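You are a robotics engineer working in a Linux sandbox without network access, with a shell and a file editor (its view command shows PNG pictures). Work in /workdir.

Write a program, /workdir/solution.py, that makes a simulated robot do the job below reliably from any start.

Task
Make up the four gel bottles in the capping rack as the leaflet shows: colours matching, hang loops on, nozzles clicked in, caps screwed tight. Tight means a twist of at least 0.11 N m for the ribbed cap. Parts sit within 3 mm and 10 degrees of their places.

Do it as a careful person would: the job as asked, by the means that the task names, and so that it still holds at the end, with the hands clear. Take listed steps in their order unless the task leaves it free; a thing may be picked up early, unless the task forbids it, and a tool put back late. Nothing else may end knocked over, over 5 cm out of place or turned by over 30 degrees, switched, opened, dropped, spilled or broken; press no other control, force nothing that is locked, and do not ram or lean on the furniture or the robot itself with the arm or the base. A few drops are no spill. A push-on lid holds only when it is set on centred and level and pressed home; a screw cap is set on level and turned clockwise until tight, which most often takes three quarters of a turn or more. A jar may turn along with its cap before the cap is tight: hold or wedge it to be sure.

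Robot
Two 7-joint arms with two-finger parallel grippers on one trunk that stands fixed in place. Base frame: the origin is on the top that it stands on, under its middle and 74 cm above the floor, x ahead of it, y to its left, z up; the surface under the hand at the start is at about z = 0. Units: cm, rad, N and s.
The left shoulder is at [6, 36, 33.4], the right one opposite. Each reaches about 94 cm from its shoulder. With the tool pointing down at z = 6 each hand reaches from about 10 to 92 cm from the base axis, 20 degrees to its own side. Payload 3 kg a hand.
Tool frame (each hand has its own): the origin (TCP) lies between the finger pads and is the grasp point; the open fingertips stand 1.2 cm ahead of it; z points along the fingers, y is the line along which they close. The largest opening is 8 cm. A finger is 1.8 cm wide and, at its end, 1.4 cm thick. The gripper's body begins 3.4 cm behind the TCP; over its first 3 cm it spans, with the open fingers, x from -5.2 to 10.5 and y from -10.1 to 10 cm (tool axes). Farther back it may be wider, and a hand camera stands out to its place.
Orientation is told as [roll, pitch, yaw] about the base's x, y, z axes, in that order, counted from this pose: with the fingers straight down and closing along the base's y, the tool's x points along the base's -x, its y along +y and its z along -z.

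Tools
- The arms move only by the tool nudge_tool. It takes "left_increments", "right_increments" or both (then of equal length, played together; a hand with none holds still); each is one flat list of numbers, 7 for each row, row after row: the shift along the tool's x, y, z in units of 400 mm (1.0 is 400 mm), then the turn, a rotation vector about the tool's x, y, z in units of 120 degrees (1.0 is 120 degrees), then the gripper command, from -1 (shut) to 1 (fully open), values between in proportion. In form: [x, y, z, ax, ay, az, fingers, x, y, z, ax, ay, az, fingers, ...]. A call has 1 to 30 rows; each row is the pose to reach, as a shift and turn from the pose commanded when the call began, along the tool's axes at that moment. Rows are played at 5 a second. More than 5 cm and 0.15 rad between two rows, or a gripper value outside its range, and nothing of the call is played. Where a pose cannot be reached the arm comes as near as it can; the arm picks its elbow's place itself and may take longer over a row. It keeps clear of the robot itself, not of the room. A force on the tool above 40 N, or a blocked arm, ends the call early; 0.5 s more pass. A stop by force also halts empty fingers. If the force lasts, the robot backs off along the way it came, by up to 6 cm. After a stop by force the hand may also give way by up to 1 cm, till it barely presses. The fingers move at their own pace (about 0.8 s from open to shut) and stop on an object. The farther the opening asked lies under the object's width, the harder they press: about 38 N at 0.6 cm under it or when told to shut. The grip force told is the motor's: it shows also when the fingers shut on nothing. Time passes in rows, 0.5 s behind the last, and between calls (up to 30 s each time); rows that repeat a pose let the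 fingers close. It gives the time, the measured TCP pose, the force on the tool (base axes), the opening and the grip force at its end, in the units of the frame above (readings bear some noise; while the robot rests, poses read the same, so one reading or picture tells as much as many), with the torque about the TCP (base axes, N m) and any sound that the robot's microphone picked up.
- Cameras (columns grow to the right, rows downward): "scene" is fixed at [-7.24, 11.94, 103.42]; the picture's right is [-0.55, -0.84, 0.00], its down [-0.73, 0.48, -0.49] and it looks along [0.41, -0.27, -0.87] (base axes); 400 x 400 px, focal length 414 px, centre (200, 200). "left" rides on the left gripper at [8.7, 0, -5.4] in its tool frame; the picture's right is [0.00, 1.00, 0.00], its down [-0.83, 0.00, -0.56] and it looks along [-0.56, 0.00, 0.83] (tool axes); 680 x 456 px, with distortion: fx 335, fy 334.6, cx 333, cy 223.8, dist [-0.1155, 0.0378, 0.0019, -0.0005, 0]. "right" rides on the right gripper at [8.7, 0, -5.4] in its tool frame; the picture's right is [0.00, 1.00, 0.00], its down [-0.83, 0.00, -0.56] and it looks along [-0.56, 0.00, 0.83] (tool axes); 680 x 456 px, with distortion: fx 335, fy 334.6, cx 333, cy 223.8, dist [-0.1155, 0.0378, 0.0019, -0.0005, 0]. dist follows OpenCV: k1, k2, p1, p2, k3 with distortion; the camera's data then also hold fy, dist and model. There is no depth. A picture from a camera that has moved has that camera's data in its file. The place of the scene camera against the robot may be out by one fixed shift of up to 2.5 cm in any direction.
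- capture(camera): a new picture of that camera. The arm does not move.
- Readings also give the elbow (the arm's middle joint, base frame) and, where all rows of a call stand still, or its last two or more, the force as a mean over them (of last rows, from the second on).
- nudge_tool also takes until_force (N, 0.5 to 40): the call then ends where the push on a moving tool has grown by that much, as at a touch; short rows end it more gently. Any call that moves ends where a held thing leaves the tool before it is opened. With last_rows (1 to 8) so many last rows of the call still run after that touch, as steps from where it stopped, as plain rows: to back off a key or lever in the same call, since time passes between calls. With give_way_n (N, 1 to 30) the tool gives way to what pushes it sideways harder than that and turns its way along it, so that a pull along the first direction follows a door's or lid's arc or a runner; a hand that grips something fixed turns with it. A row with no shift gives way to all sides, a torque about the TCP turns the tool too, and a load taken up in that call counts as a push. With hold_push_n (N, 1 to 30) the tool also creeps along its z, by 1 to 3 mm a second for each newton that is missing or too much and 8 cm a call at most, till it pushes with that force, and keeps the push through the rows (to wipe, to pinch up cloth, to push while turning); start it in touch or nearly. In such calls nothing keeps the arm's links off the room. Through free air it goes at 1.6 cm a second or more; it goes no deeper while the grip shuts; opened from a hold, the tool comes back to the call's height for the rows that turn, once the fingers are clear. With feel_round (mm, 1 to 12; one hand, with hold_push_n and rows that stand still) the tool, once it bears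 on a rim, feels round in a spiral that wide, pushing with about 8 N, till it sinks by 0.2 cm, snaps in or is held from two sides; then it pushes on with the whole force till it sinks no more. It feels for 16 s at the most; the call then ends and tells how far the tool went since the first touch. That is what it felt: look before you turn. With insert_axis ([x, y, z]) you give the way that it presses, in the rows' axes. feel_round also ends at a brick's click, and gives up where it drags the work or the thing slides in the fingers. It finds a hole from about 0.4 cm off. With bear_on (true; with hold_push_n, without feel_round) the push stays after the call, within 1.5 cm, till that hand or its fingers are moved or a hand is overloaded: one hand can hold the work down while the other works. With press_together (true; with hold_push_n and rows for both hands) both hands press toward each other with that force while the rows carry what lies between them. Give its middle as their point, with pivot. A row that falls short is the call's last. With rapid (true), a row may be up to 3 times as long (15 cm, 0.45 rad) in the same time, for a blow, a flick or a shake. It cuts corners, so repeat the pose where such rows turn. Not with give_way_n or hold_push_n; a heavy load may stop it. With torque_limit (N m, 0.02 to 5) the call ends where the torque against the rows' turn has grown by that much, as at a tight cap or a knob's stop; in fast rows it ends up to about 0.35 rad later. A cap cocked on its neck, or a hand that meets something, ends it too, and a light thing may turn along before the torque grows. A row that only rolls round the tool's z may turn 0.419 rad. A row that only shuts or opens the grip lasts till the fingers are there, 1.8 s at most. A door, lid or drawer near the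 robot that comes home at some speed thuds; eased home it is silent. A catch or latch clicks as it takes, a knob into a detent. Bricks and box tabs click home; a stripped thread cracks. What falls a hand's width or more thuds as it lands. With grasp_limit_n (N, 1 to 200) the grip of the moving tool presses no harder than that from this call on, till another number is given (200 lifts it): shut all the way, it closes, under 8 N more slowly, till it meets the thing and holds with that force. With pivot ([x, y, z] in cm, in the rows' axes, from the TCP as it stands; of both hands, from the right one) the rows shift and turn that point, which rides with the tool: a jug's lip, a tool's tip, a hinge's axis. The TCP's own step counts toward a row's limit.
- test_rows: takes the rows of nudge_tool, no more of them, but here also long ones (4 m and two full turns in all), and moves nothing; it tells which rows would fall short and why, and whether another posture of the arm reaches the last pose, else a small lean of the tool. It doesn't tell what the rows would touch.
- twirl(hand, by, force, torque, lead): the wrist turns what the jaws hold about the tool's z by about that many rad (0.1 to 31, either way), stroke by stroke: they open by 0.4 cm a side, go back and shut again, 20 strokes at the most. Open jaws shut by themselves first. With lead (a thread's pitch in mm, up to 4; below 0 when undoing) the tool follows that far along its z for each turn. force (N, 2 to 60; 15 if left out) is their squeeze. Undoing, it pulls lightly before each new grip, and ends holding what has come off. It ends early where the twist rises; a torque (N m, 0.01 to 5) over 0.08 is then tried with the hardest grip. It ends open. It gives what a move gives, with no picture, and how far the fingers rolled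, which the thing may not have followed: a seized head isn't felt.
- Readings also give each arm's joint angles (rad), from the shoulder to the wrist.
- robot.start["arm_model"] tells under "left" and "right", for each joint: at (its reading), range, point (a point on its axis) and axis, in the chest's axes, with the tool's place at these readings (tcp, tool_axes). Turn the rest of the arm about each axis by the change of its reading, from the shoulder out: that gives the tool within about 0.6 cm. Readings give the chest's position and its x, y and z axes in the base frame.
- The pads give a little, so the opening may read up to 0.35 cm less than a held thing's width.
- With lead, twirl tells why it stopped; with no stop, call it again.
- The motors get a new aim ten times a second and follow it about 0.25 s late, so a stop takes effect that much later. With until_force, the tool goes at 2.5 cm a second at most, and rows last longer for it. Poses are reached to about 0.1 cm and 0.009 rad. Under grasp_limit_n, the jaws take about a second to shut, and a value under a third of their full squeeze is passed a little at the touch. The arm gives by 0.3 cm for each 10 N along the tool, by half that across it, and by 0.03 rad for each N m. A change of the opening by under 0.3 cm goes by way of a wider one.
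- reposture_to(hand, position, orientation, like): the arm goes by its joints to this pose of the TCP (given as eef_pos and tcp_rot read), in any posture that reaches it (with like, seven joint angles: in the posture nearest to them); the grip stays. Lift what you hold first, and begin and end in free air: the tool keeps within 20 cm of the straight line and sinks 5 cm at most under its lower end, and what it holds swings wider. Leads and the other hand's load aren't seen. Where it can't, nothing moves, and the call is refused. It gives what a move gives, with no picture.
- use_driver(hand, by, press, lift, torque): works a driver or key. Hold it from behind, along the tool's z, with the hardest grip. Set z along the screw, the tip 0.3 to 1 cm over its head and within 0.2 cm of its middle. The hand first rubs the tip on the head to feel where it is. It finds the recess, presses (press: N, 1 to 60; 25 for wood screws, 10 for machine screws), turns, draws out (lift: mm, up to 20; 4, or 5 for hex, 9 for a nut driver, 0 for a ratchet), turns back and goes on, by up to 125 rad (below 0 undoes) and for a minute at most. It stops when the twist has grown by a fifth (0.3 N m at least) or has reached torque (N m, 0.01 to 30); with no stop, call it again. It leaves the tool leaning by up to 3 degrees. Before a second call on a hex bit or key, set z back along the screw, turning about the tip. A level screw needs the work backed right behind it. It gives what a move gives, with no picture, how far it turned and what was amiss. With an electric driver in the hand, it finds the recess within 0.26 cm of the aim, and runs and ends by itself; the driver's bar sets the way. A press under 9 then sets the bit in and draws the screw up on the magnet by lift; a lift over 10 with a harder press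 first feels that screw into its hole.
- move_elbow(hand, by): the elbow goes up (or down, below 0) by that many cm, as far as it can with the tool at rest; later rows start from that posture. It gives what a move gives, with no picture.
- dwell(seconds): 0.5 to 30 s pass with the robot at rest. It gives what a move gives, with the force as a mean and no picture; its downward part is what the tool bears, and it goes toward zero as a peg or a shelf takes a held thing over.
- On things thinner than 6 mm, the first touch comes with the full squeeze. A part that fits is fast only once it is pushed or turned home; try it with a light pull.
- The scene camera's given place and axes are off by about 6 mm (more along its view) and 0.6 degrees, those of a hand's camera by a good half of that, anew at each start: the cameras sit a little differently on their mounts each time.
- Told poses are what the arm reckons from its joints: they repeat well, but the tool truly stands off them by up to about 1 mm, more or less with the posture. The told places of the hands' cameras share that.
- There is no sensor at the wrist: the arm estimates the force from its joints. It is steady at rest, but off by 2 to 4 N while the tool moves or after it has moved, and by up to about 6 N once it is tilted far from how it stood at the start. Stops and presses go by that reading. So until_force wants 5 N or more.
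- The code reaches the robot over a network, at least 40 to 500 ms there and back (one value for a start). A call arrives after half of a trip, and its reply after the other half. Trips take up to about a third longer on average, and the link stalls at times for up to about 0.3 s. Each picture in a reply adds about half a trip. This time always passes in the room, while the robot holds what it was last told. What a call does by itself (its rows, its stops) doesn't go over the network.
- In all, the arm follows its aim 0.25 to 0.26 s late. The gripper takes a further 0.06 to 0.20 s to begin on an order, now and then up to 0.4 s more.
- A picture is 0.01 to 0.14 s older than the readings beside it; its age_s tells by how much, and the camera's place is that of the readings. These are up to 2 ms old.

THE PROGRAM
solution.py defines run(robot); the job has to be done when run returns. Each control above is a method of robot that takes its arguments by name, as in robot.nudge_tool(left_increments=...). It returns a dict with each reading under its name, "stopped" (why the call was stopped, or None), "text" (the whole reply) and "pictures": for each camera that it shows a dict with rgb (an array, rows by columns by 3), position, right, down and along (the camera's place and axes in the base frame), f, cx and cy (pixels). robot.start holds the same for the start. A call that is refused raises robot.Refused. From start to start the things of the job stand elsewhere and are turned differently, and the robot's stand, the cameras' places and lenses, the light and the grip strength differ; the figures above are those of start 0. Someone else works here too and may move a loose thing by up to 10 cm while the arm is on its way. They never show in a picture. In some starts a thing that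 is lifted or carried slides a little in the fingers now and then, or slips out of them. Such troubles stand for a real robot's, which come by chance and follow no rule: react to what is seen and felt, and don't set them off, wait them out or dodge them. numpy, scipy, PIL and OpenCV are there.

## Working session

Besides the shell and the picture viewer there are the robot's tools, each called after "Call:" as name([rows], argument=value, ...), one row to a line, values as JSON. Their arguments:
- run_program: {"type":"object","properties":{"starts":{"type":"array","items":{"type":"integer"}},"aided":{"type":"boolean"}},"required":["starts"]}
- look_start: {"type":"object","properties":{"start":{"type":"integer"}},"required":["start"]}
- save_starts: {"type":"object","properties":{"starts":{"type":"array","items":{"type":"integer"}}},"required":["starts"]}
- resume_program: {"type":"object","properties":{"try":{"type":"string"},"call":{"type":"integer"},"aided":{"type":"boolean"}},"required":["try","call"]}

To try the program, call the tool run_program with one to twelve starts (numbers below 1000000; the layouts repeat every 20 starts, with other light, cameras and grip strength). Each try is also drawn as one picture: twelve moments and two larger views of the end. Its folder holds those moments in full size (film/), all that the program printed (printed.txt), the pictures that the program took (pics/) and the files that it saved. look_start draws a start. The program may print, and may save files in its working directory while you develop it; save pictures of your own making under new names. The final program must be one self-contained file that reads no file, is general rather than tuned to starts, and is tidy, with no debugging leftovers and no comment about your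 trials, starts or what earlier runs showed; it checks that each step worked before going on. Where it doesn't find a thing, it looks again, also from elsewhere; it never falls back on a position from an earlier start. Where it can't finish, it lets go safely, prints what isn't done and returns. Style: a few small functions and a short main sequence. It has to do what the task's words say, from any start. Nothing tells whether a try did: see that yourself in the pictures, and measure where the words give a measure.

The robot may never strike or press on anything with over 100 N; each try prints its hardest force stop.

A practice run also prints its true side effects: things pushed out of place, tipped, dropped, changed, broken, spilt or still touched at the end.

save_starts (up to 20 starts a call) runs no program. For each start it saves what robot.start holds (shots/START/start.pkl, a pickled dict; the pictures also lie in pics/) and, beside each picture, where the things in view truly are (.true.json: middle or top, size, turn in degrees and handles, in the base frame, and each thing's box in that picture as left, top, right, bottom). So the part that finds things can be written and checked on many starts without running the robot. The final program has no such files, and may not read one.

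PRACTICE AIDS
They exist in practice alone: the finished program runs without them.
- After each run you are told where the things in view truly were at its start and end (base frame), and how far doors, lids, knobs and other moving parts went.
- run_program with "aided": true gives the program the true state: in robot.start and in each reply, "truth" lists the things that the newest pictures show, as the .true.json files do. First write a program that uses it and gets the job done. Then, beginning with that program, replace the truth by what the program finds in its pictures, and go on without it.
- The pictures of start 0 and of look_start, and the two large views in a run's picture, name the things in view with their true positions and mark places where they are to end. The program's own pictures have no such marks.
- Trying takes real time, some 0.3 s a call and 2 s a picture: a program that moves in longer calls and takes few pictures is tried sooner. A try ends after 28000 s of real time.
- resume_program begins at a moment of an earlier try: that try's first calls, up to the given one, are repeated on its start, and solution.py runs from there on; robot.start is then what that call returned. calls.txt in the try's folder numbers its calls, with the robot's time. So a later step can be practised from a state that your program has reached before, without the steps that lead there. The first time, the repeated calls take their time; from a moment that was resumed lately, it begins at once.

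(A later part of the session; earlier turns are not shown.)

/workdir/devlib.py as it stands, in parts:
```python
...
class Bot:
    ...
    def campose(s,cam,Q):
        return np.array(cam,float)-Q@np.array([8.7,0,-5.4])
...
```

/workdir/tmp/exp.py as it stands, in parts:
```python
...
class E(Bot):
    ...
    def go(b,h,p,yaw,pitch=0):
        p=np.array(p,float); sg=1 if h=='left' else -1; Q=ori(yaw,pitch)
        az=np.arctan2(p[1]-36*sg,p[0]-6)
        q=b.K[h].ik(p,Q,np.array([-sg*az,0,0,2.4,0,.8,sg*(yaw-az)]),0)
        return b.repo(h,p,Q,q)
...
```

View /workdir/tmp/a.png

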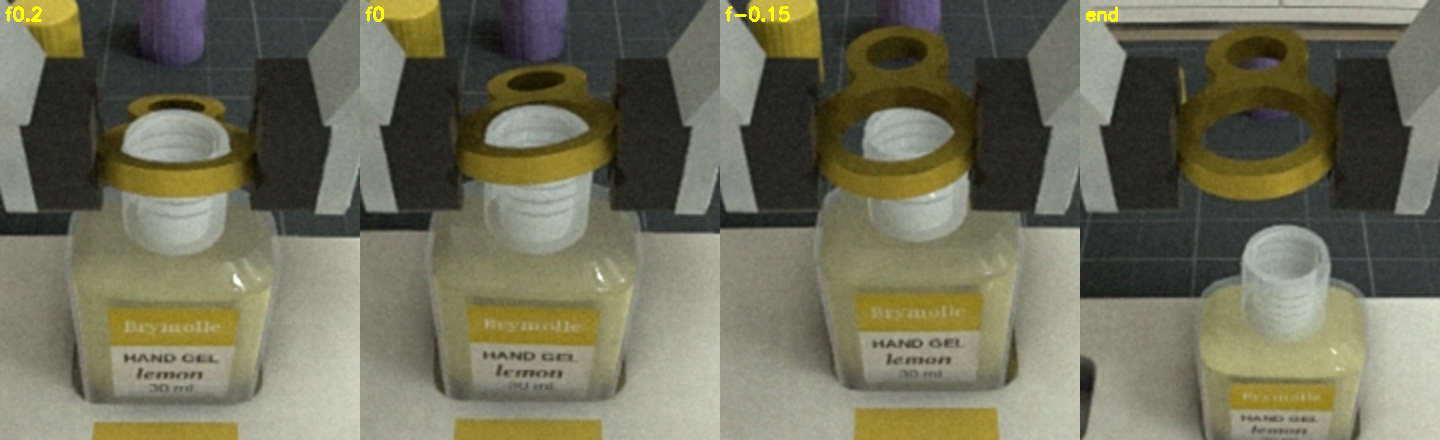

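```bash
cd /workdir; cat > solution.py <<'EOF'
import sys; sys.path.insert(0,'/workdir/tmp')
from exp import *
def run(robot):
    b=E(robot); t0=time.time()
    lo=[t['centre'] for t in robot.start['truth'] if t['name']=='hang loop']
    rx=max(p[0] for p in lo)-37.2+30.4; ry=min(p[1] for p in lo)+34.1-6.6
    D={}
    def snap(h,n):
        r=robot.capture(camera=h); D[n]=r['pictures'][h]; D[n+'_truth']=r['truth']
    Q=ori(0,.59)
    b.go('left',[35,33,55],0)
    for h,ys,o in (('right',(-30,-8),'left'),('left',(30,10),'right')):
        for i,y in enumerate(ys):
            b.go(h,b.campose([33,y,42],Q),0,.59); snap(h,f'{h}_s{i}')
        sg=1 if h=='right' else -1
        for i,(a,z) in enumerate(((0,17),(1.57,17),(3.14,17),(.6,12))):
            b.go(h,[rx,ry,z+0],sg*a); snap(h,f'{h}_c{i}')
        b.go(h,[rx,ry,20],0)
        if h=='right':
            b.go(h,[36,-5,25],3.14,-.7); b.js(h); snap(h,'pole'); b.go(h,[36,-10,25],0)
        b.go(h,[35,-sg*33,55],0)
    pickle.dump(D,open('data.pkl','wb')); print(time.time()-t0)
EOF
```

```text
(no output)
```

Call:
run_program(starts=[0,1,2,3,4,5,6,7,8,9], aided=true)

```text
start 0: the program ran to its end; ended at 53 s after 32 calls; force stops 0; side effects: none; picture: runs/014_start0/film.png
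truly, at the start (base frame, cm): open mint bottle middle [40.9, 8.4, 4.0], turned -59.0 degrees; hang loop middle [30.7, -34.1, 1.6], turned 0.0 degrees; open lemon bottle middle [20.0, 22.3, 4.0], turned 7.0 degrees; hang loop middle [37.2, -34.1, 1.6], turned 0.0 degrees; open rose bottle middle [36.4, 30.1, 4.0], turned 171.0 degrees; hang loop middle [36.2, -27.1, 1.6], turned 0.0 degrees; open lavender bottle middle [38.3, 25.1, 4.0], turned 96.0 degrees; hang loop middle [29.7, -27.1, 1.6], turned 0.0 degrees; dropper nozzle middle [40.8, -12.0, 1.6], turned -146.0 degrees; ribbed cap middle [21.3, -29.1, 2.1], turned 98.0 degrees; dropper nozzle middle [46.1, 19.4, 1.6], turned -102.0 degrees; ribbed cap middle [44.8, 1.2, 2.1], turned -178.0 degrees; dropper nozzle middle [19.2, -17.3, 1.6], turned -85.0 degrees; ribbed cap middle [26.9, -40.0, 2.1], turned 45.0 degrees; dropper nozzle middle [45.8, 4.8, 1.6], turned 60.0 degrees; ribbed cap middle [47.2, -3.2, 2.1], turned 69.0 degrees
truly, at the end (base frame, cm): open mint bottle middle [40.9, 8.4, 4.0], turned -59.0 degrees; hang loop middle [30.7, -34.1, 1.6], turned 0.0 degrees; open lemon bottle middle [20.0, 22.3, 4.0], turned 7.0 degrees; hang loop middle [37.2, -34.1, 1.6], turned 0.0 degrees; open rose bottle middle [36.4, 30.1, 4.0], turned 171.0 degrees; hang loop middle [36.2, -27.1, 1.6], turned 0.0 degrees; open lavender bottle middle [38.3, 25.1, 4.0], turned 96.0 degrees; hang loop middle [29.7, -27.1, 1.6], turned 0.0 degrees; dropper nozzle middle [40.8, -12.0, 1.6], turned -146.0 degrees; ribbed cap middle [21.3, -29.1, 2.1], turned 98.0 degrees; dropper nozzle middle [46.1, 19.4, 1.6], turned -102.0 degrees; ribbed cap middle [44.8, 1.2, 2.1], turned -178.0 degrees; dropper nozzle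 middle [19.2, -17.3, 1.6], turned -85.0 degrees; ribbed cap middle [26.9, -40.0, 2.1], turned 45.0 degrees; dropper nozzle middle [45.8, 4.8, 1.6], turned 60.0 degrees; ribbed cap middle [47.2, -3.2, 2.1], turned 69.0 degrees
 t 25.6 [35.98, -4.96, 24.97] [0.0, -0.696, 3.136] q [0.593, 0.094, 0.033, 2.171, 0.389, 1.478, -2.667] elb [15.1, -29.5, 64.09] None
43.8781578540802

start 1: the program ran to its end; ended at 63 s after 32 calls; force stops 0; side effects: none; picture: runs/014_start1/film.png
truly, at the start (base frame, cm): open mint bottle middle [35.9, 34.8, 4.0], turned -16.0 degrees; hang loop middle [30.7, -29.1, 1.6], turned 0.0 degrees; open lemon bottle middle [22.2, 11.2, 4.0], turned -94.0 degrees; hang loop middle [37.2, -29.1, 1.6], turned 0.0 degrees; open rose bottle middle [23.5, 27.5, 4.0], turned 129.0 degrees; hang loop middle [36.2, -22.1, 1.6], turned 0.0 degrees; open lavender bottle middle [31.1, 18.9, 4.0], turned 84.0 degrees; hang loop middle [29.7, -22.1, 1.6], turned 0.0 degrees; dropper nozzle middle [23.0, 6.0, 1.6], turned -3.0 degrees; ribbed cap middle [21.4, -15.7, 2.1], turned 38.0 degrees; dropper nozzle middle [44.7, 31.2, 1.6], turned -71.0 degrees; ribbed cap middle [21.2, -31.8, 2.1], turned 150.0 degrees; dropper nozzle middle [39.1, -5.7, 1.6], turned -89.0 degrees; ribbed cap middle [48.7, -21.0, 2.1], turned -151.0 degrees; dropper nozzle middle [37.3, 17.7, 1.6], turned 121.0 degrees; ribbed cap middle [48.4, -5.5, 2.1], turned 152.0 degrees
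truly, at the end (base frame, cm): open mint bottle middle [35.9, 34.8, 4.0], turned -16.0 degrees; hang loop middle [30.7, -29.1, 1.6], turned 0.0 degrees; open lemon bottle middle [22.2, 11.2, 4.0], turned -94.0 degrees; hang loop middle [37.2, -29.1, 1.6], turned 0.0 degrees; open rose bottle middle [23.5, 27.5, 4.0], turned 129.0 degrees; hang loop middle [36.2, -22.1, 1.6], turned 0.0 degrees; open lavender bottle middle [31.1, 18.9, 4.0], turned 84.0 degrees; hang loop middle [29.7, -22.1, 1.6], turned 0.0 degrees; dropper nozzle middle [23.0, 6.0, 1.6], turned -3.0 degrees; ribbed cap middle [21.4, -15.7, 2.1], turned 38.0 degrees; dropper nozzle middle [44.7, 31.2, 1.6], turned -71.0 degrees; ribbed cap middle [21.2, -31.8, 2.1], turned 150.0 degrees; dropper nozzle middle [39.1, -5.7, 1.6], turned -89.0 degrees; ribbed cap middle [48.7, -21.0, 2.1], turned -151.0 degrees; dropper nozzle middle [37.3, 17.7, 1.6], turned 121.0 degrees; ribbed cap middle [48.4, -5.5, 2.1], turned 152.0 degrees
 t 29.8 [35.99, -5.02, 25.03] [0.002, -0.698, 3.136] q [0.618, 0.094, 0.009, 2.168, 0.389, 1.482, -2.667] elb [15.09, -29.53, 64.09] None
43.949761152267456

start 2: the program ran to its end; ended at 56 s after 32 calls; force stops 0; side effects: none; picture: runs/014_start2/film.png
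truly, at the start (base frame, cm): open mint bottle middle [39.1, 33.4, 4.0], turned 151.0 degrees; hang loop middle [25.7, -29.1, 1.6], turned 0.0 degrees; open lemon bottle middle [39.7, 24.6, 4.0], turned -72.0 degrees; hang loop middle [32.2, -29.1, 1.6], turned 0.0 degrees; open rose bottle middle [16.2, -6.6, 4.0], turned -164.0 degrees; hang loop middle [31.2, -22.1, 1.6], turned 0.0 degrees; open lavender bottle middle [22.1, 33.2, 4.0], turned -16.0 degrees; hang loop middle [24.7, -22.1, 1.6], turned 0.0 degrees; ribbed cap middle [17.9, -20.3, 2.1], turned 160.0 degrees; ribbed cap middle [44.3, -3.4, 2.1], turned 134.0 degrees; ribbed cap middle [44.2, -7.9, 2.1], turned -12.0 degrees; dropper nozzle middle [41.3, 6.4, 1.6], turned 173.0 degrees; ribbed cap middle [16.6, 6.1, 2.1], turned -123.0 degrees; bottling leaflet middle [59.6, -1.9, 13.3], turned -91.0 degrees; black work mat middle [30.9, -1.6, 1.0], turned -90.0 degrees; capping rack middle [25.4, -1.6, 1.9], turned -90.0 degrees
truly, at the end (base frame, cm): open mint bottle middle [39.1, 33.4, 4.0], turned 151.0 degrees; hang loop middle [25.7, -29.1, 1.6], turned 0.0 degrees; open lemon bottle middle [39.7, 24.6, 4.0], turned -72.0 degrees; hang loop middle [32.2, -29.1, 1.6], turned 0.0 degrees; open rose bottle middle [16.2, -6.6, 4.0], turned -164.0 degrees; hang loop middle [31.2, -22.1, 1.6], turned 0.0 degrees; open lavender bottle middle [22.1, 33.2, 4.0], turned -16.0 degrees; hang loop middle [24.7, -22.1, 1.6], turned 0.0 degrees; dropper nozzle middle [37.9, -25.3, 1.6], turned 147.0 degrees; ribbed cap middle [17.9, -20.3, 2.1], turned 160.0 degrees; ribbed cap middle [44.3, -3.4, 2.1], turned 134.0 degrees; dropper nozzle middle [38.1, -3.3, 1.6], turned -135.0 degrees; ribbed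 cap middle [44.2, -7.9, 2.1], turned -12.0 degrees; dropper nozzle middle [41.3, 6.4, 1.6], turned 173.0 degrees; ribbed cap middle [16.6, 6.1, 2.1], turned -123.0 degrees
 t 27.6 [35.96, -5.04, 24.99] [0.005, -0.702, 3.136] q [0.742, 0.098, -0.117, 2.166, 0.396, 1.489, -2.676] elb [14.89, -29.09, 64.09] None
42.39780116081238

start 3: the program ran to its end; ended at 63 s after 32 calls; force stops 0; side effects: none; picture: runs/014_start3/film.png
truly, at the start (base frame, cm): open mint bottle middle [37.1, 28.3, 4.0], turned -122.0 degrees; hang loop middle [30.7, -24.1, 1.6], turned 0.0 degrees; open lemon bottle middle [48.3, 9.9, 4.0], turned 141.0 degrees; hang loop middle [37.2, -24.1, 1.6], turned 0.0 degrees; open rose bottle middle [48.4, 23.6, 4.0], turned -142.0 degrees; hang loop middle [36.2, -17.1, 1.6], turned 0.0 degrees; open lavender bottle middle [22.5, 24.0, 4.0], turned -48.0 degrees; hang loop middle [29.7, -17.1, 1.6], turned 0.0 degrees; dropper nozzle middle [45.4, 35.8, 1.6], turned 50.0 degrees; ribbed cap middle [43.6, -16.5, 2.1], turned -46.0 degrees; dropper nozzle middle [39.8, 32.9, 1.6], turned 154.0 degrees; ribbed cap middle [49.4, -25.9, 2.1], turned -80.0 degrees; dropper nozzle middle [36.6, 6.8, 1.6], turned -7.0 degrees; ribbed cap middle [32.8, -33.7, 2.1], turned 69.0 degrees; dropper nozzle middle [19.6, 18.6, 1.6], turned 20.0 degrees; ribbed cap middle [20.7, -20.8, 2.1], turned -144.0 degrees
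truly, at the end (base frame, cm): open mint bottle middle [37.1, 28.3, 4.0], turned -122.0 degrees; hang loop middle [30.7, -24.1, 1.6], turned 0.0 degrees; open lemon bottle middle [48.3, 9.9, 4.0], turned 141.0 degrees; hang loop middle [37.2, -24.1, 1.6], turned 0.0 degrees; open rose bottle middle [48.4, 23.6, 4.0], turned -142.0 degrees; hang loop middle [36.2, -17.1, 1.6], turned 0.0 degrees; open lavender bottle middle [22.5, 24.0, 4.0], turned -48.0 degrees; hang loop middle [29.7, -17.1, 1.6], turned 0.0 degrees; dropper nozzle middle [45.4, 35.8, 1.6], turned 50.0 degrees; ribbed cap middle [43.6, -16.5, 2.1], turned -46.0 degrees; dropper nozzle middle [39.8, 32.9, 1.6], turned 154.0 degrees; ribbed cap middle [49.4, -25.9, 2.1], turned -80.0 degrees; dropper nozzle middle [36.6, 6.8, 1.6], turned -7.0 degrees; ribbed cap middle [32.8, -33.7, 2.1], turned 69.0 degrees; dropper nozzle middle [19.6, 18.6, 1.6], turned 20.0 degrees; ribbed cap middle [20.7, -20.8, 2.1], turned -144.0 degrees
 t 30.2 [36.0, -4.96, 25.01] [-0.004, -0.7, 3.14] q [0.723, 0.096, -0.098, 2.168, 0.4, 1.485, -2.677] elb [15.01, -29.21, 64.08] None
46.70059514045715

start 4: the program ran to its end; ended at 55 s after 32 calls; force stops 0; side effects: none; picture: runs/014_start4/film.png
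truly, at the start (base frame, cm): open mint bottle middle [20.1, -9.8, 4.0], turned -84.0 degrees; hang loop middle [30.7, -34.1, 1.6], turned 0.0 degrees; open lemon bottle middle [22.0, -2.3, 4.0], turned -63.0 degrees; hang loop middle [37.2, -34.1, 1.6], turned 0.0 degrees; open rose bottle middle [45.3, -9.7, 4.0], turned 61.0 degrees; hang loop middle [36.2, -27.1, 1.6], turned 0.0 degrees; open lavender bottle middle [36.4, 11.7, 4.0], turned -64.0 degrees; hang loop middle [29.7, -27.1, 1.6], turned 0.0 degrees; dropper nozzle middle [50.6, -23.9, 1.6], turned -53.0 degrees; ribbed cap middle [47.2, -17.1, 2.1], turned 96.0 degrees; ribbed cap middle [28.0, -38.7, 2.1], turned -105.0 degrees; dropper nozzle middle [40.7, -1.2, 1.6], turned 70.0 degrees; ribbed cap middle [41.9, 3.0, 2.1], turned -138.0 degrees; dropper nozzle middle [48.7, 17.3, 1.6], turned 94.0 degrees; ribbed cap middle [24.5, -34.2, 2.1], turned 124.0 degrees; bottling leaflet middle [64.6, -6.0, 13.3], turned -90.0 degrees
truly, at the end (base frame, cm): open mint bottle middle [20.1, -9.8, 4.0], turned -84.0 degrees; hang loop middle [30.7, -34.1, 1.6], turned 0.0 degrees; open lemon bottle middle [22.0, -2.3, 4.0], turned -63.0 degrees; hang loop middle [37.2, -34.1, 1.6], turned 0.0 degrees; open rose bottle middle [45.3, -9.7, 4.0], turned 61.0 degrees; hang loop middle [36.2, -27.1, 1.6], turned 0.0 degrees; open lavender bottle middle [36.4, 11.7, 4.0], turned -64.0 degrees; hang loop middle [29.7, -27.1, 1.6], turned 0.0 degrees; dropper nozzle middle [50.6, -23.9, 1.6], turned -53.0 degrees; ribbed cap middle [47.2, -17.1, 2.1], turned 96.0 degrees; dropper nozzle middle [23.5, 8.0, 1.6], turned 30.0 degrees; ribbed cap middle [28.0, -38.7, 2.1], turned -105.0 degrees; dropper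 nozzle middle [40.7, -1.2, 1.6], turned 70.0 degrees; ribbed cap middle [41.9, 3.0, 2.1], turned -138.0 degrees; dropper nozzle middle [48.7, 17.3, 1.6], turned 94.0 degrees; ribbed cap middle [24.5, -34.2, 2.1], turned 124.0 degrees
 t 25.4 [35.98, -5.02, 25.0] [-0.004, -0.7, -3.14] q [0.705, 0.096, -0.082, 2.168, 0.396, 1.485, -2.679] elb [15.0, -29.17, 64.11] None
43.09453320503235

start 5: the program ran to its end; ended at 63 s after 32 calls; force stops 0; side effects: none; picture: runs/014_start5/film.png
truly, at the start (base frame, cm): open mint bottle middle [46.8, 0.4, 4.0], turned -75.0 degrees; hang loop middle [30.7, -34.1, 1.6], turned 0.0 degrees; open lemon bottle middle [19.1, 15.1, 4.0], turned -121.0 degrees; hang loop middle [37.2, -34.1, 1.6], turned 0.0 degrees; open rose bottle middle [40.2, 0.2, 4.0], turned -134.0 degrees; hang loop middle [36.2, -27.1, 1.6], turned 0.0 degrees; open lavender bottle middle [32.3, 25.5, 4.0], turned 140.0 degrees; hang loop middle [29.7, -27.1, 1.6], turned 0.0 degrees; dropper nozzle middle [21.5, 6.7, 1.6], turned 120.0 degrees; ribbed cap middle [23.2, -1.3, 2.1], turned -9.0 degrees; dropper nozzle middle [48.8, -26.1, 1.6], turned -148.0 degrees; ribbed cap middle [36.9, 10.8, 2.1], turned 40.0 degrees; dropper nozzle middle [22.6, 22.5, 1.6], turned -176.0 degrees; ribbed cap middle [46.5, -15.2, 2.1], turned 131.0 degrees; dropper nozzle middle [31.7, 30.3, 1.6], turned 36.0 degrees; ribbed cap middle [49.7, 12.9, 2.1], turned -68.0 degrees
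truly, at the end (base frame, cm): open mint bottle middle [46.8, 0.4, 4.0], turned -75.0 degrees; hang loop middle [30.7, -34.1, 1.6], turned 0.0 degrees; open lemon bottle middle [19.1, 15.1, 4.0], turned -121.0 degrees; hang loop middle [37.2, -34.1, 1.6], turned 0.0 degrees; open rose bottle middle [40.2, 0.2, 4.0], turned -134.0 degrees; hang loop middle [36.2, -27.1, 1.6], turned 0.0 degrees; open lavender bottle middle [32.3, 25.5, 4.0], turned 140.0 degrees; hang loop middle [29.7, -27.1, 1.6], turned 0.0 degrees; dropper nozzle middle [21.5, 6.7, 1.6], turned 120.0 degrees; ribbed cap middle [23.2, -1.3, 2.1], turned -9.0 degrees; dropper nozzle middle [48.8, -26.1, 1.6], turned -148.0 degrees; ribbed cap middle [36.9, 10.8, 2.1], turned 40.0 degrees; dropper nozzle middle [22.6, 22.5, 1.6], turned -176.0 degrees; ribbed cap middle [46.5, -15.2, 2.1], turned 131.0 degrees; dropper nozzle middle [31.7, 30.3, 1.6], turned 36.0 degrees; ribbed cap middle [49.7, 12.9, 2.1], turned -68.0 degrees
 t 30.3 [35.98, -4.97, 25.03] [0.007, -0.696, 3.131] q [0.595, 0.094, 0.033, 2.169, 0.386, 1.478, -2.66] elb [15.1, -29.48, 64.1] None
45.754915714263916

start 6: the program ran to its end; ended at 52 s after 32 calls; force stops 0; side effects: none; picture: runs/014_start6/film.png
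truly, at the start (base frame, cm): hang loop middle [30.7, -24.1, 1.6], turned 0.0 degrees; open lemon bottle middle [23.5, 20.6, 4.0], turned -79.0 degrees; hang loop middle [37.2, -24.1, 1.6], turned 0.0 degrees; open rose bottle middle [40.4, 27.9, 4.0], turned -165.0 degrees; hang loop middle [36.2, -17.1, 1.6], turned 0.0 degrees; open lavender bottle middle [27.7, 38.9, 4.0], turned -108.0 degrees; hang loop middle [29.7, -17.1, 1.6], turned 0.0 degrees; dropper nozzle middle [39.2, -27.4, 1.6], turned -163.0 degrees; ribbed cap middle [23.7, -28.5, 2.1], turned -119.0 degrees; dropper nozzle middle [46.4, 21.7, 1.6], turned -67.0 degrees; ribbed cap middle [23.4, -10.5, 2.1], turned -149.0 degrees; dropper nozzle middle [35.9, 19.7, 1.6], turned 121.0 degrees; ribbed cap middle [51.2, 6.4, 2.1], turned -27.0 degrees; dropper nozzle middle [51.8, -4.1, 1.6], turned 44.0 degrees; ribbed cap middle [48.9, -8.5, 2.1], turned 45.0 degrees; bottling leaflet middle [63.9, 3.4, 13.3], turned -90.0 degrees
truly, at the end (base frame, cm): hang loop middle [30.7, -24.1, 1.6], turned 0.0 degrees; open lemon bottle middle [23.5, 20.6, 4.0], turned -79.0 degrees; hang loop middle [37.2, -24.1, 1.6], turned 0.0 degrees; open rose bottle middle [40.4, 27.9, 4.0], turned -165.0 degrees; hang loop middle [36.2, -17.1, 1.6], turned 0.0 degrees; open lavender bottle middle [27.7, 38.9, 4.0], turned -108.0 degrees; hang loop middle [29.7, -17.1, 1.6], turned 0.0 degrees; dropper nozzle middle [39.2, -27.4, 1.6], turned -163.0 degrees; ribbed cap middle [23.7, -28.5, 2.1], turned -119.0 degrees; dropper nozzle middle [46.4, 21.7, 1.6], turned -67.0 degrees; ribbed cap middle [23.4, -10.5, 2.1], turned -149.0 degrees; dropper nozzle middle [35.9, 19.7, 1.6], turned 121.0 degrees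; ribbed cap middle [51.2, 6.4, 2.1], turned -27.0 degrees; dropper nozzle middle [51.8, -4.1, 1.6], turned 44.0 degrees; ribbed cap middle [48.9, -8.5, 2.1], turned 45.0 degrees
 t 24.9 [35.97, -5.0, 25.01] [0.003, -0.702, 3.138] q [0.724, 0.098, -0.099, 2.166, 0.396, 1.489, -2.676] elb [14.98, -29.2, 64.09] None
40.74302101135254

start 7: the program ran to its end; ended at 57 s after 32 calls; force stops 0; side effects: none; picture: runs/014_start7/film.png
truly, at the start (base frame, cm): open mint bottle middle [45.1, 4.0, 4.0], turned 110.0 degrees; hang loop middle [30.7, -24.1, 1.6], turned 0.0 degrees; open lemon bottle middle [34.4, 40.1, 4.0], turned -27.0 degrees; hang loop middle [37.2, -24.1, 1.6], turned 0.0 degrees; open rose bottle middle [19.3, 8.6, 4.0], turned 139.0 degrees; hang loop middle [36.2, -17.1, 1.6], turned 0.0 degrees; open lavender bottle middle [21.7, 22.2, 4.0], turned -139.0 degrees; hang loop middle [29.7, -17.1, 1.6], turned 0.0 degrees; dropper nozzle middle [37.4, 7.6, 1.6], turned -79.0 degrees; ribbed cap middle [50.9, 4.0, 2.1], turned 64.0 degrees; dropper nozzle middle [28.5, 31.7, 1.6], turned 156.0 degrees; ribbed cap middle [50.0, -5.8, 2.1], turned 131.0 degrees; dropper nozzle middle [45.1, 9.1, 1.6], turned -127.0 degrees; ribbed cap middle [33.8, -33.6, 2.1], turned -142.0 degrees; ribbed cap middle [43.5, 16.0, 2.1], turned -60.0 degrees; bottling leaflet middle [64.6, 5.0, 13.3], turned -90.0 degrees
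truly, at the end (base frame, cm): open mint bottle middle [45.1, 4.0, 4.0], turned 110.0 degrees; hang loop middle [30.7, -24.1, 1.6], turned 0.0 degrees; open lemon bottle middle [34.4, 40.1, 4.0], turned -27.0 degrees; hang loop middle [37.2, -24.1, 1.6], turned 0.0 degrees; open rose bottle middle [19.3, 8.6, 4.0], turned 139.0 degrees; hang loop middle [36.2, -17.1, 1.6], turned 0.0 degrees; open lavender bottle middle [21.7, 22.2, 4.0], turned -139.0 degrees; hang loop middle [29.7, -17.1, 1.6], turned 0.0 degrees; dropper nozzle middle [37.4, 7.6, 1.6], turned -79.0 degrees; ribbed cap middle [50.9, 4.0, 2.1], turned 64.0 degrees; dropper nozzle middle [28.5, 31.7, 1.6], turned 156.0 degrees; ribbed cap middle [50.0, -5.8, 2.1], turned 131.0 degrees; dropper nozzle middle [45.1, 9.1, 1.6], turned -127.0 degrees; ribbed cap middle [33.8, -33.6, 2.1], turned -142.0 degrees; ribbed cap middle [43.5, 16.0, 2.1], turned -60.0 degrees
 t 27.0 [35.99, -5.02, 24.98] [-0.002, -0.698, 3.14] q [0.726, 0.094, -0.101, 2.169, 0.396, 1.484, -2.677] elb [14.89, -29.22, 64.09] None
43.88427710533142

start 8: the program ran to its end; ended at 65 s after 32 calls; force stops 0; side effects: none; picture: runs/014_start8/film.png
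truly, at the start (base frame, cm): open mint bottle middle [47.8, -5.5, 4.0], turned -71.0 degrees; hang loop middle [30.7, -34.1, 1.6], turned 0.0 degrees; open lemon bottle middle [50.3, 4.2, 4.0], turned 143.0 degrees; hang loop middle [37.2, -34.1, 1.6], turned 0.0 degrees; open rose bottle middle [23.9, 15.0, 4.0], turned -27.0 degrees; hang loop middle [36.2, -27.1, 1.6], turned 0.0 degrees; open lavender bottle middle [19.0, -0.4, 4.0], turned 45.0 degrees; hang loop middle [29.7, -27.1, 1.6], turned 0.0 degrees; dropper nozzle middle [34.2, 27.0, 1.6], turned -26.0 degrees; ribbed cap middle [38.3, -7.1, 2.1], turned -23.0 degrees; dropper nozzle middle [25.6, 22.6, 1.6], turned -120.0 degrees; ribbed cap middle [24.8, -29.1, 2.1], turned -147.0 degrees; dropper nozzle middle [31.8, 22.9, 1.6], turned -5.0 degrees; ribbed cap middle [30.7, -43.4, 2.1], turned -162.0 degrees; dropper nozzle middle [23.0, -11.2, 1.6], turned 33.0 degrees; ribbed cap middle [49.3, -27.3, 2.1], turned -108.0 degrees
truly, at the end (base frame, cm): open mint bottle middle [47.8, -5.5, 4.0], turned -71.0 degrees; hang loop middle [30.7, -34.1, 1.6], turned 0.0 degrees; open lemon bottle middle [50.3, 4.2, 4.0], turned 143.0 degrees; hang loop middle [37.2, -34.1, 1.6], turned 0.0 degrees; open rose bottle middle [23.9, 15.0, 4.0], turned -27.0 degrees; hang loop middle [36.2, -27.1, 1.6], turned 0.0 degrees; open lavender bottle middle [19.0, -0.4, 4.0], turned 45.0 degrees; hang loop middle [29.7, -27.1, 1.6], turned 0.0 degrees; dropper nozzle middle [34.2, 27.0, 1.6], turned -26.0 degrees; ribbed cap middle [38.3, -7.1, 2.1], turned -23.0 degrees; dropper nozzle middle [25.6, 22.6, 1.6], turned -120.0 degrees; ribbed cap middle [24.8, -29.1, 2.1], turned -147.0 degrees; dropper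 nozzle middle [31.8, 22.9, 1.6], turned -5.0 degrees; ribbed cap middle [30.7, -43.4, 2.1], turned -162.0 degrees; dropper nozzle middle [23.0, -11.2, 1.6], turned 33.0 degrees; ribbed cap middle [49.3, -27.3, 2.1], turned -108.0 degrees
 t 31.2 [36.02, -5.05, 24.95] [0.003, -0.703, 3.136] q [0.716, 0.099, -0.093, 2.166, 0.396, 1.489, -2.676] elb [15.03, -29.2, 64.0] None
47.30405378341675

start 9: the program ran to its end; ended at 54 s after 32 calls; force stops 0; side effects: none; picture: runs/014_start9/film.png
truly, at the start (base frame, cm): open mint bottle middle [20.6, 21.4, 4.0], turned 104.0 degrees; hang loop middle [30.7, -34.1, 1.6], turned 0.0 degrees; open lemon bottle middle [27.1, 17.2, 4.0], turned -83.0 degrees; hang loop middle [37.2, -34.1, 1.6], turned 0.0 degrees; open rose bottle middle [21.6, -0.3, 4.0], turned -10.0 degrees; hang loop middle [36.2, -27.1, 1.6], turned 0.0 degrees; open lavender bottle middle [44.8, 23.9, 4.0], turned -142.0 degrees; hang loop middle [29.7, -27.1, 1.6], turned 0.0 degrees; dropper nozzle middle [31.7, 18.4, 1.6], turned 18.0 degrees; ribbed cap middle [45.0, -38.9, 2.1], turned 73.0 degrees; dropper nozzle middle [50.5, 14.0, 1.6], turned -164.0 degrees; ribbed cap middle [24.2, -35.9, 2.1], turned 137.0 degrees; dropper nozzle middle [19.3, 14.0, 1.6], turned 135.0 degrees; ribbed cap middle [49.3, -21.2, 2.1], turned 41.0 degrees; dropper nozzle middle [47.2, 7.7, 1.6], turned 141.0 degrees; ribbed cap middle [37.7, -39.0, 2.1], turned 116.0 degrees
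truly, at the end (base frame, cm): open mint bottle middle [20.6, 21.4, 4.0], turned 104.0 degrees; hang loop middle [30.7, -34.1, 1.6], turned 0.0 degrees; open lemon bottle middle [27.1, 17.2, 4.0], turned -83.0 degrees; hang loop middle [37.2, -34.1, 1.6], turned 0.0 degrees; open rose bottle middle [21.6, -0.3, 4.0], turned -10.0 degrees; hang loop middle [36.2, -27.1, 1.6], turned 0.0 degrees; open lavender bottle middle [44.8, 23.9, 4.0], turned -142.0 degrees; hang loop middle [29.7, -27.1, 1.6], turned 0.0 degrees; dropper nozzle middle [31.7, 18.4, 1.6], turned 18.0 degrees; ribbed cap middle [45.0, -38.9, 2.1], turned 73.0 degrees; dropper nozzle middle [50.5, 14.0, 1.6], turned -164.0 degrees; ribbed cap middle [24.2, -35.9, 2.1], turned 137.0 degrees; dropper nozzle middle [19.3, 14.0, 1.6], turned 135.0 degrees; ribbed cap middle [49.3, -21.2, 2.1], turned 41.0 degrees; dropper nozzle middle [47.2, 7.7, 1.6], turned 141.0 degrees; ribbed cap middle [37.7, -39.0, 2.1], turned 116.0 degrees
 t 25.9 [36.02, -5.05, 24.96] [0.003, -0.698, 3.138] q [0.731, 0.098, -0.106, 2.168, 0.394, 1.487, -2.677] elb [15.0, -29.2, 64.09] None
41.03215312957764
```

```bash
cd /workdir; ls; ls tmp; cat solution.py; cat devlib.py
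```

```text
__pycache__
devlib.py
pics
runs
shots
solution.py
start0
tmp
__pycache__
a.png
b.png
exp.py
fit.py
lay.pkl
layouts.py
m0.png
m1.png
metro.py
mont.py
mount_left.npy
mount_right.npy
parts.py
import sys; sys.path.insert(0,'/workdir/tmp')
from exp import *
def run(robot):
    b=E(robot); t0=time.time()
    lo=[t['centre'] for t in robot.start['truth'] if t['name']=='hang loop']
    rx=max(p[0] for p in lo)-37.2+30.4; ry=min(p[1] for p in lo)+34.1-6.6
    D={}
    def snap(h,n):
        r=robot.capture(camera=h); D[n]=r['pictures'][h]; D[n+'_truth']=r['truth']
    Q=ori(0,.59)
    b.go('left',[35,33,55],0)
    for h,ys,o in (('right',(-30,-8),'left'),('left',(30,10),'right')):
        for i,y in enumerate(ys):
            b.go(h,b.campose([33,y,42],Q),0,.59); snap(h,f'{h}_s{i}')
        sg=1 if h=='right' else -1
        for i,(a,z) in enumerate(((0,17),(1.57,17),(3.14,17),(.6,12))):
            b.go(h,[rx,ry,z+0],sg*a); snap(h,f'{h}_c{i}')
        b.go(h,[rx,ry,20],0)
        if h=='right':
            b.go(h,[36,-5,25],3.14,-.7); b.js(h); snap(h,'pole'); b.go(h,[36,-10,25],0)
        b.go(h,[35,-sg*33,55],0)
    pickle.dump(D,open('data.pkl','wb')); print(time.time()-t0)
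import numpy as np, cv2, pickle, os, time
from scipy.spatial.transform import Rotation as Rot
R0=np.diag([-1.,1,-1])
def rpy(r): return Rot.from_euler('xyz',r).as_matrix()@R0
def ori(yaw=0,pitch=0,roll=0): return rpy([roll,pitch,yaw])
class Bot:
    def __init__(s,robot):
        s.r=robot; s.last=robot.start; s.cmd={}; s.g={'left':1.,'right':1.}; s.n=0
        for h in s.g: s.cmd[h]=s.pose(h)
    def pose(s,h): return np.array(s.last[h+'_eef_pos'],float), rpy(s.last[h+'_tcp_rot'])
    def rows(s,h,poses,**kw):
        p0,Q0=s.cmd[h]; out=[]
        for p,Q,g in poses:
            out+=list(Q0.T@(p-p0)/40)+list(Rot.from_matrix(Q0.T@Q).as_rotvec()/np.radians(120))+[g]
        s.last=s.r.nudge_tool(**{h+'_increments':[float(v) for v in out]},**kw)
        s.g[h]=poses[-1][2]
        if s.last['stopped'] or kw: s.cmd[h]=s.pose(h)
        else: s.cmd[h]=(np.array(poses[-1][0],float),poses[-1][1])
        return s.last
    def move(s,h,p=None,Q=None,g=None,step=4.0,hold=0,astep=0.14,**kw):
        p0,Q0=s.cmd[h]
        p=p0 if p is None else np.array(p,float); Q=Q0 if Q is None else Q; g=s.g[h] if g is None else g
        rv=Rot.from_matrix(Q0.T@Q).as_rotvec()
        n=int(max(1,np.ceil(np.linalg.norm(p-p0)/step),np.ceil(np.linalg.norm(rv)/astep)))
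        P=[(p0+(p-p0)*k/n,Q0@Rot.from_rotvec(rv*k/n).as_matrix(),g) for k in range(1,n+1)]+[(p,Q,g)]*hold
        while P:
            r=s.rows(h,P[:30],**kw); P=P[30:]
            if r['stopped']: break
        return r
    def show(s,h,tag=''):
        l=s.last
        print(tag,'t',l['time'],l[h+'_eef_pos'],l[h+'_tcp_rot'],'F',l[h+'_force'],'M',l[h+'_moment'],'gap',l[h+'_finger_gap'],l[h+'_gripper_force'],'stop',l['stopped'])
    def snap(s,h,name):
        r=s.r.capture(camera=h); p=r['pictures'][h]
        pickle.dump(r,open(name+'.pkl','wb'))
        cv2.imwrite(name+'.png',p['rgb'][:,:,::-1])
        return p
    def campose(s,cam,Q):
        return np.array(cam,float)-Q@np.array([8.7,0,-5.4])
    def js(s,h,tag=''):
        l=s.last; print(tag,'t',l['time'],l[h+'_eef_pos'],l[h+'_tcp_rot'],'q',l[h+'_joint angles'],'elb',l[h+'_elbow'],l['stopped'])
    def repo(s,h,p,Q,like=None):
        e=Rot.from_matrix(Q@R0.T).as_euler('xyz')
        kw={} if like is None else {'like':[float(v) for v in like]}
        try: s.last=s.r.reposture_to(hand=h,position=[float(v) for v in p],orientation=[float(v) for v in e],**kw)
        except s.r.Refused as ex:
            print('REFUSED',ex); return None
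        s.cmd[h]=(np.array(p,float),Q) if not s.last['stopped'] else s.pose(h)
        return s.last
class Kin:
    def __init__(s,start,h):
        m=start['arm_model'][h]; s.at=np.array(m['at']); s.rng=np.array(m['range']); s.pt=np.array(m['point'])+np.array(start['chest position'])
        s.ax=np.array(m['axis']); s.ax/=np.linalg.norm(s.ax,axis=1)[:,None]
        s.tcp=np.array(m['tcp'])+np.array(start['chest position']); s.Q=Rot.from_matrix(np.array(m['tool_axes']).T).as_matrix()
    def fk(s,q):
        R=np.eye(3); t=np.zeros(3); P=[];A=[]
        for i in range(7):
            p=R@s.pt[i]+t; a=R@s.ax[i]; P.append(p); A.append(a)
            D=cv2.Rodrigues(a*(q[i]-s.at[i]))[0]
            R=D@R; t=D@(t-p)+p
        return R@s.tcp+t,R@s.Q,np.array(P),np.array(A)
    def ik(s,p,Q,q0,q3=None):
        q=np.array(q0,float)
        if q3 is not None: q[2]=q3
        for it in range(60):
            pp,QQ,P,A=s.fk(q)
            e=np.r_[(p-pp)/40,cv2.Rodrigues(Q@QQ.T)[0].ravel()]
            if np.linalg.norm(e)<1e-4: return q
            J=np.vstack([np.cross(A,pp-P).T/40,A.T])
            if q3 is not None: J[:,2]=0
            dq=J.T@np.linalg.solve(J@J.T+1e-4*np.eye(6),e)
            q=np.clip(q+dq*min(1,0.5/np.abs(dq).max()),s.rng[:,0],s.rng[:,1])
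        return None
```

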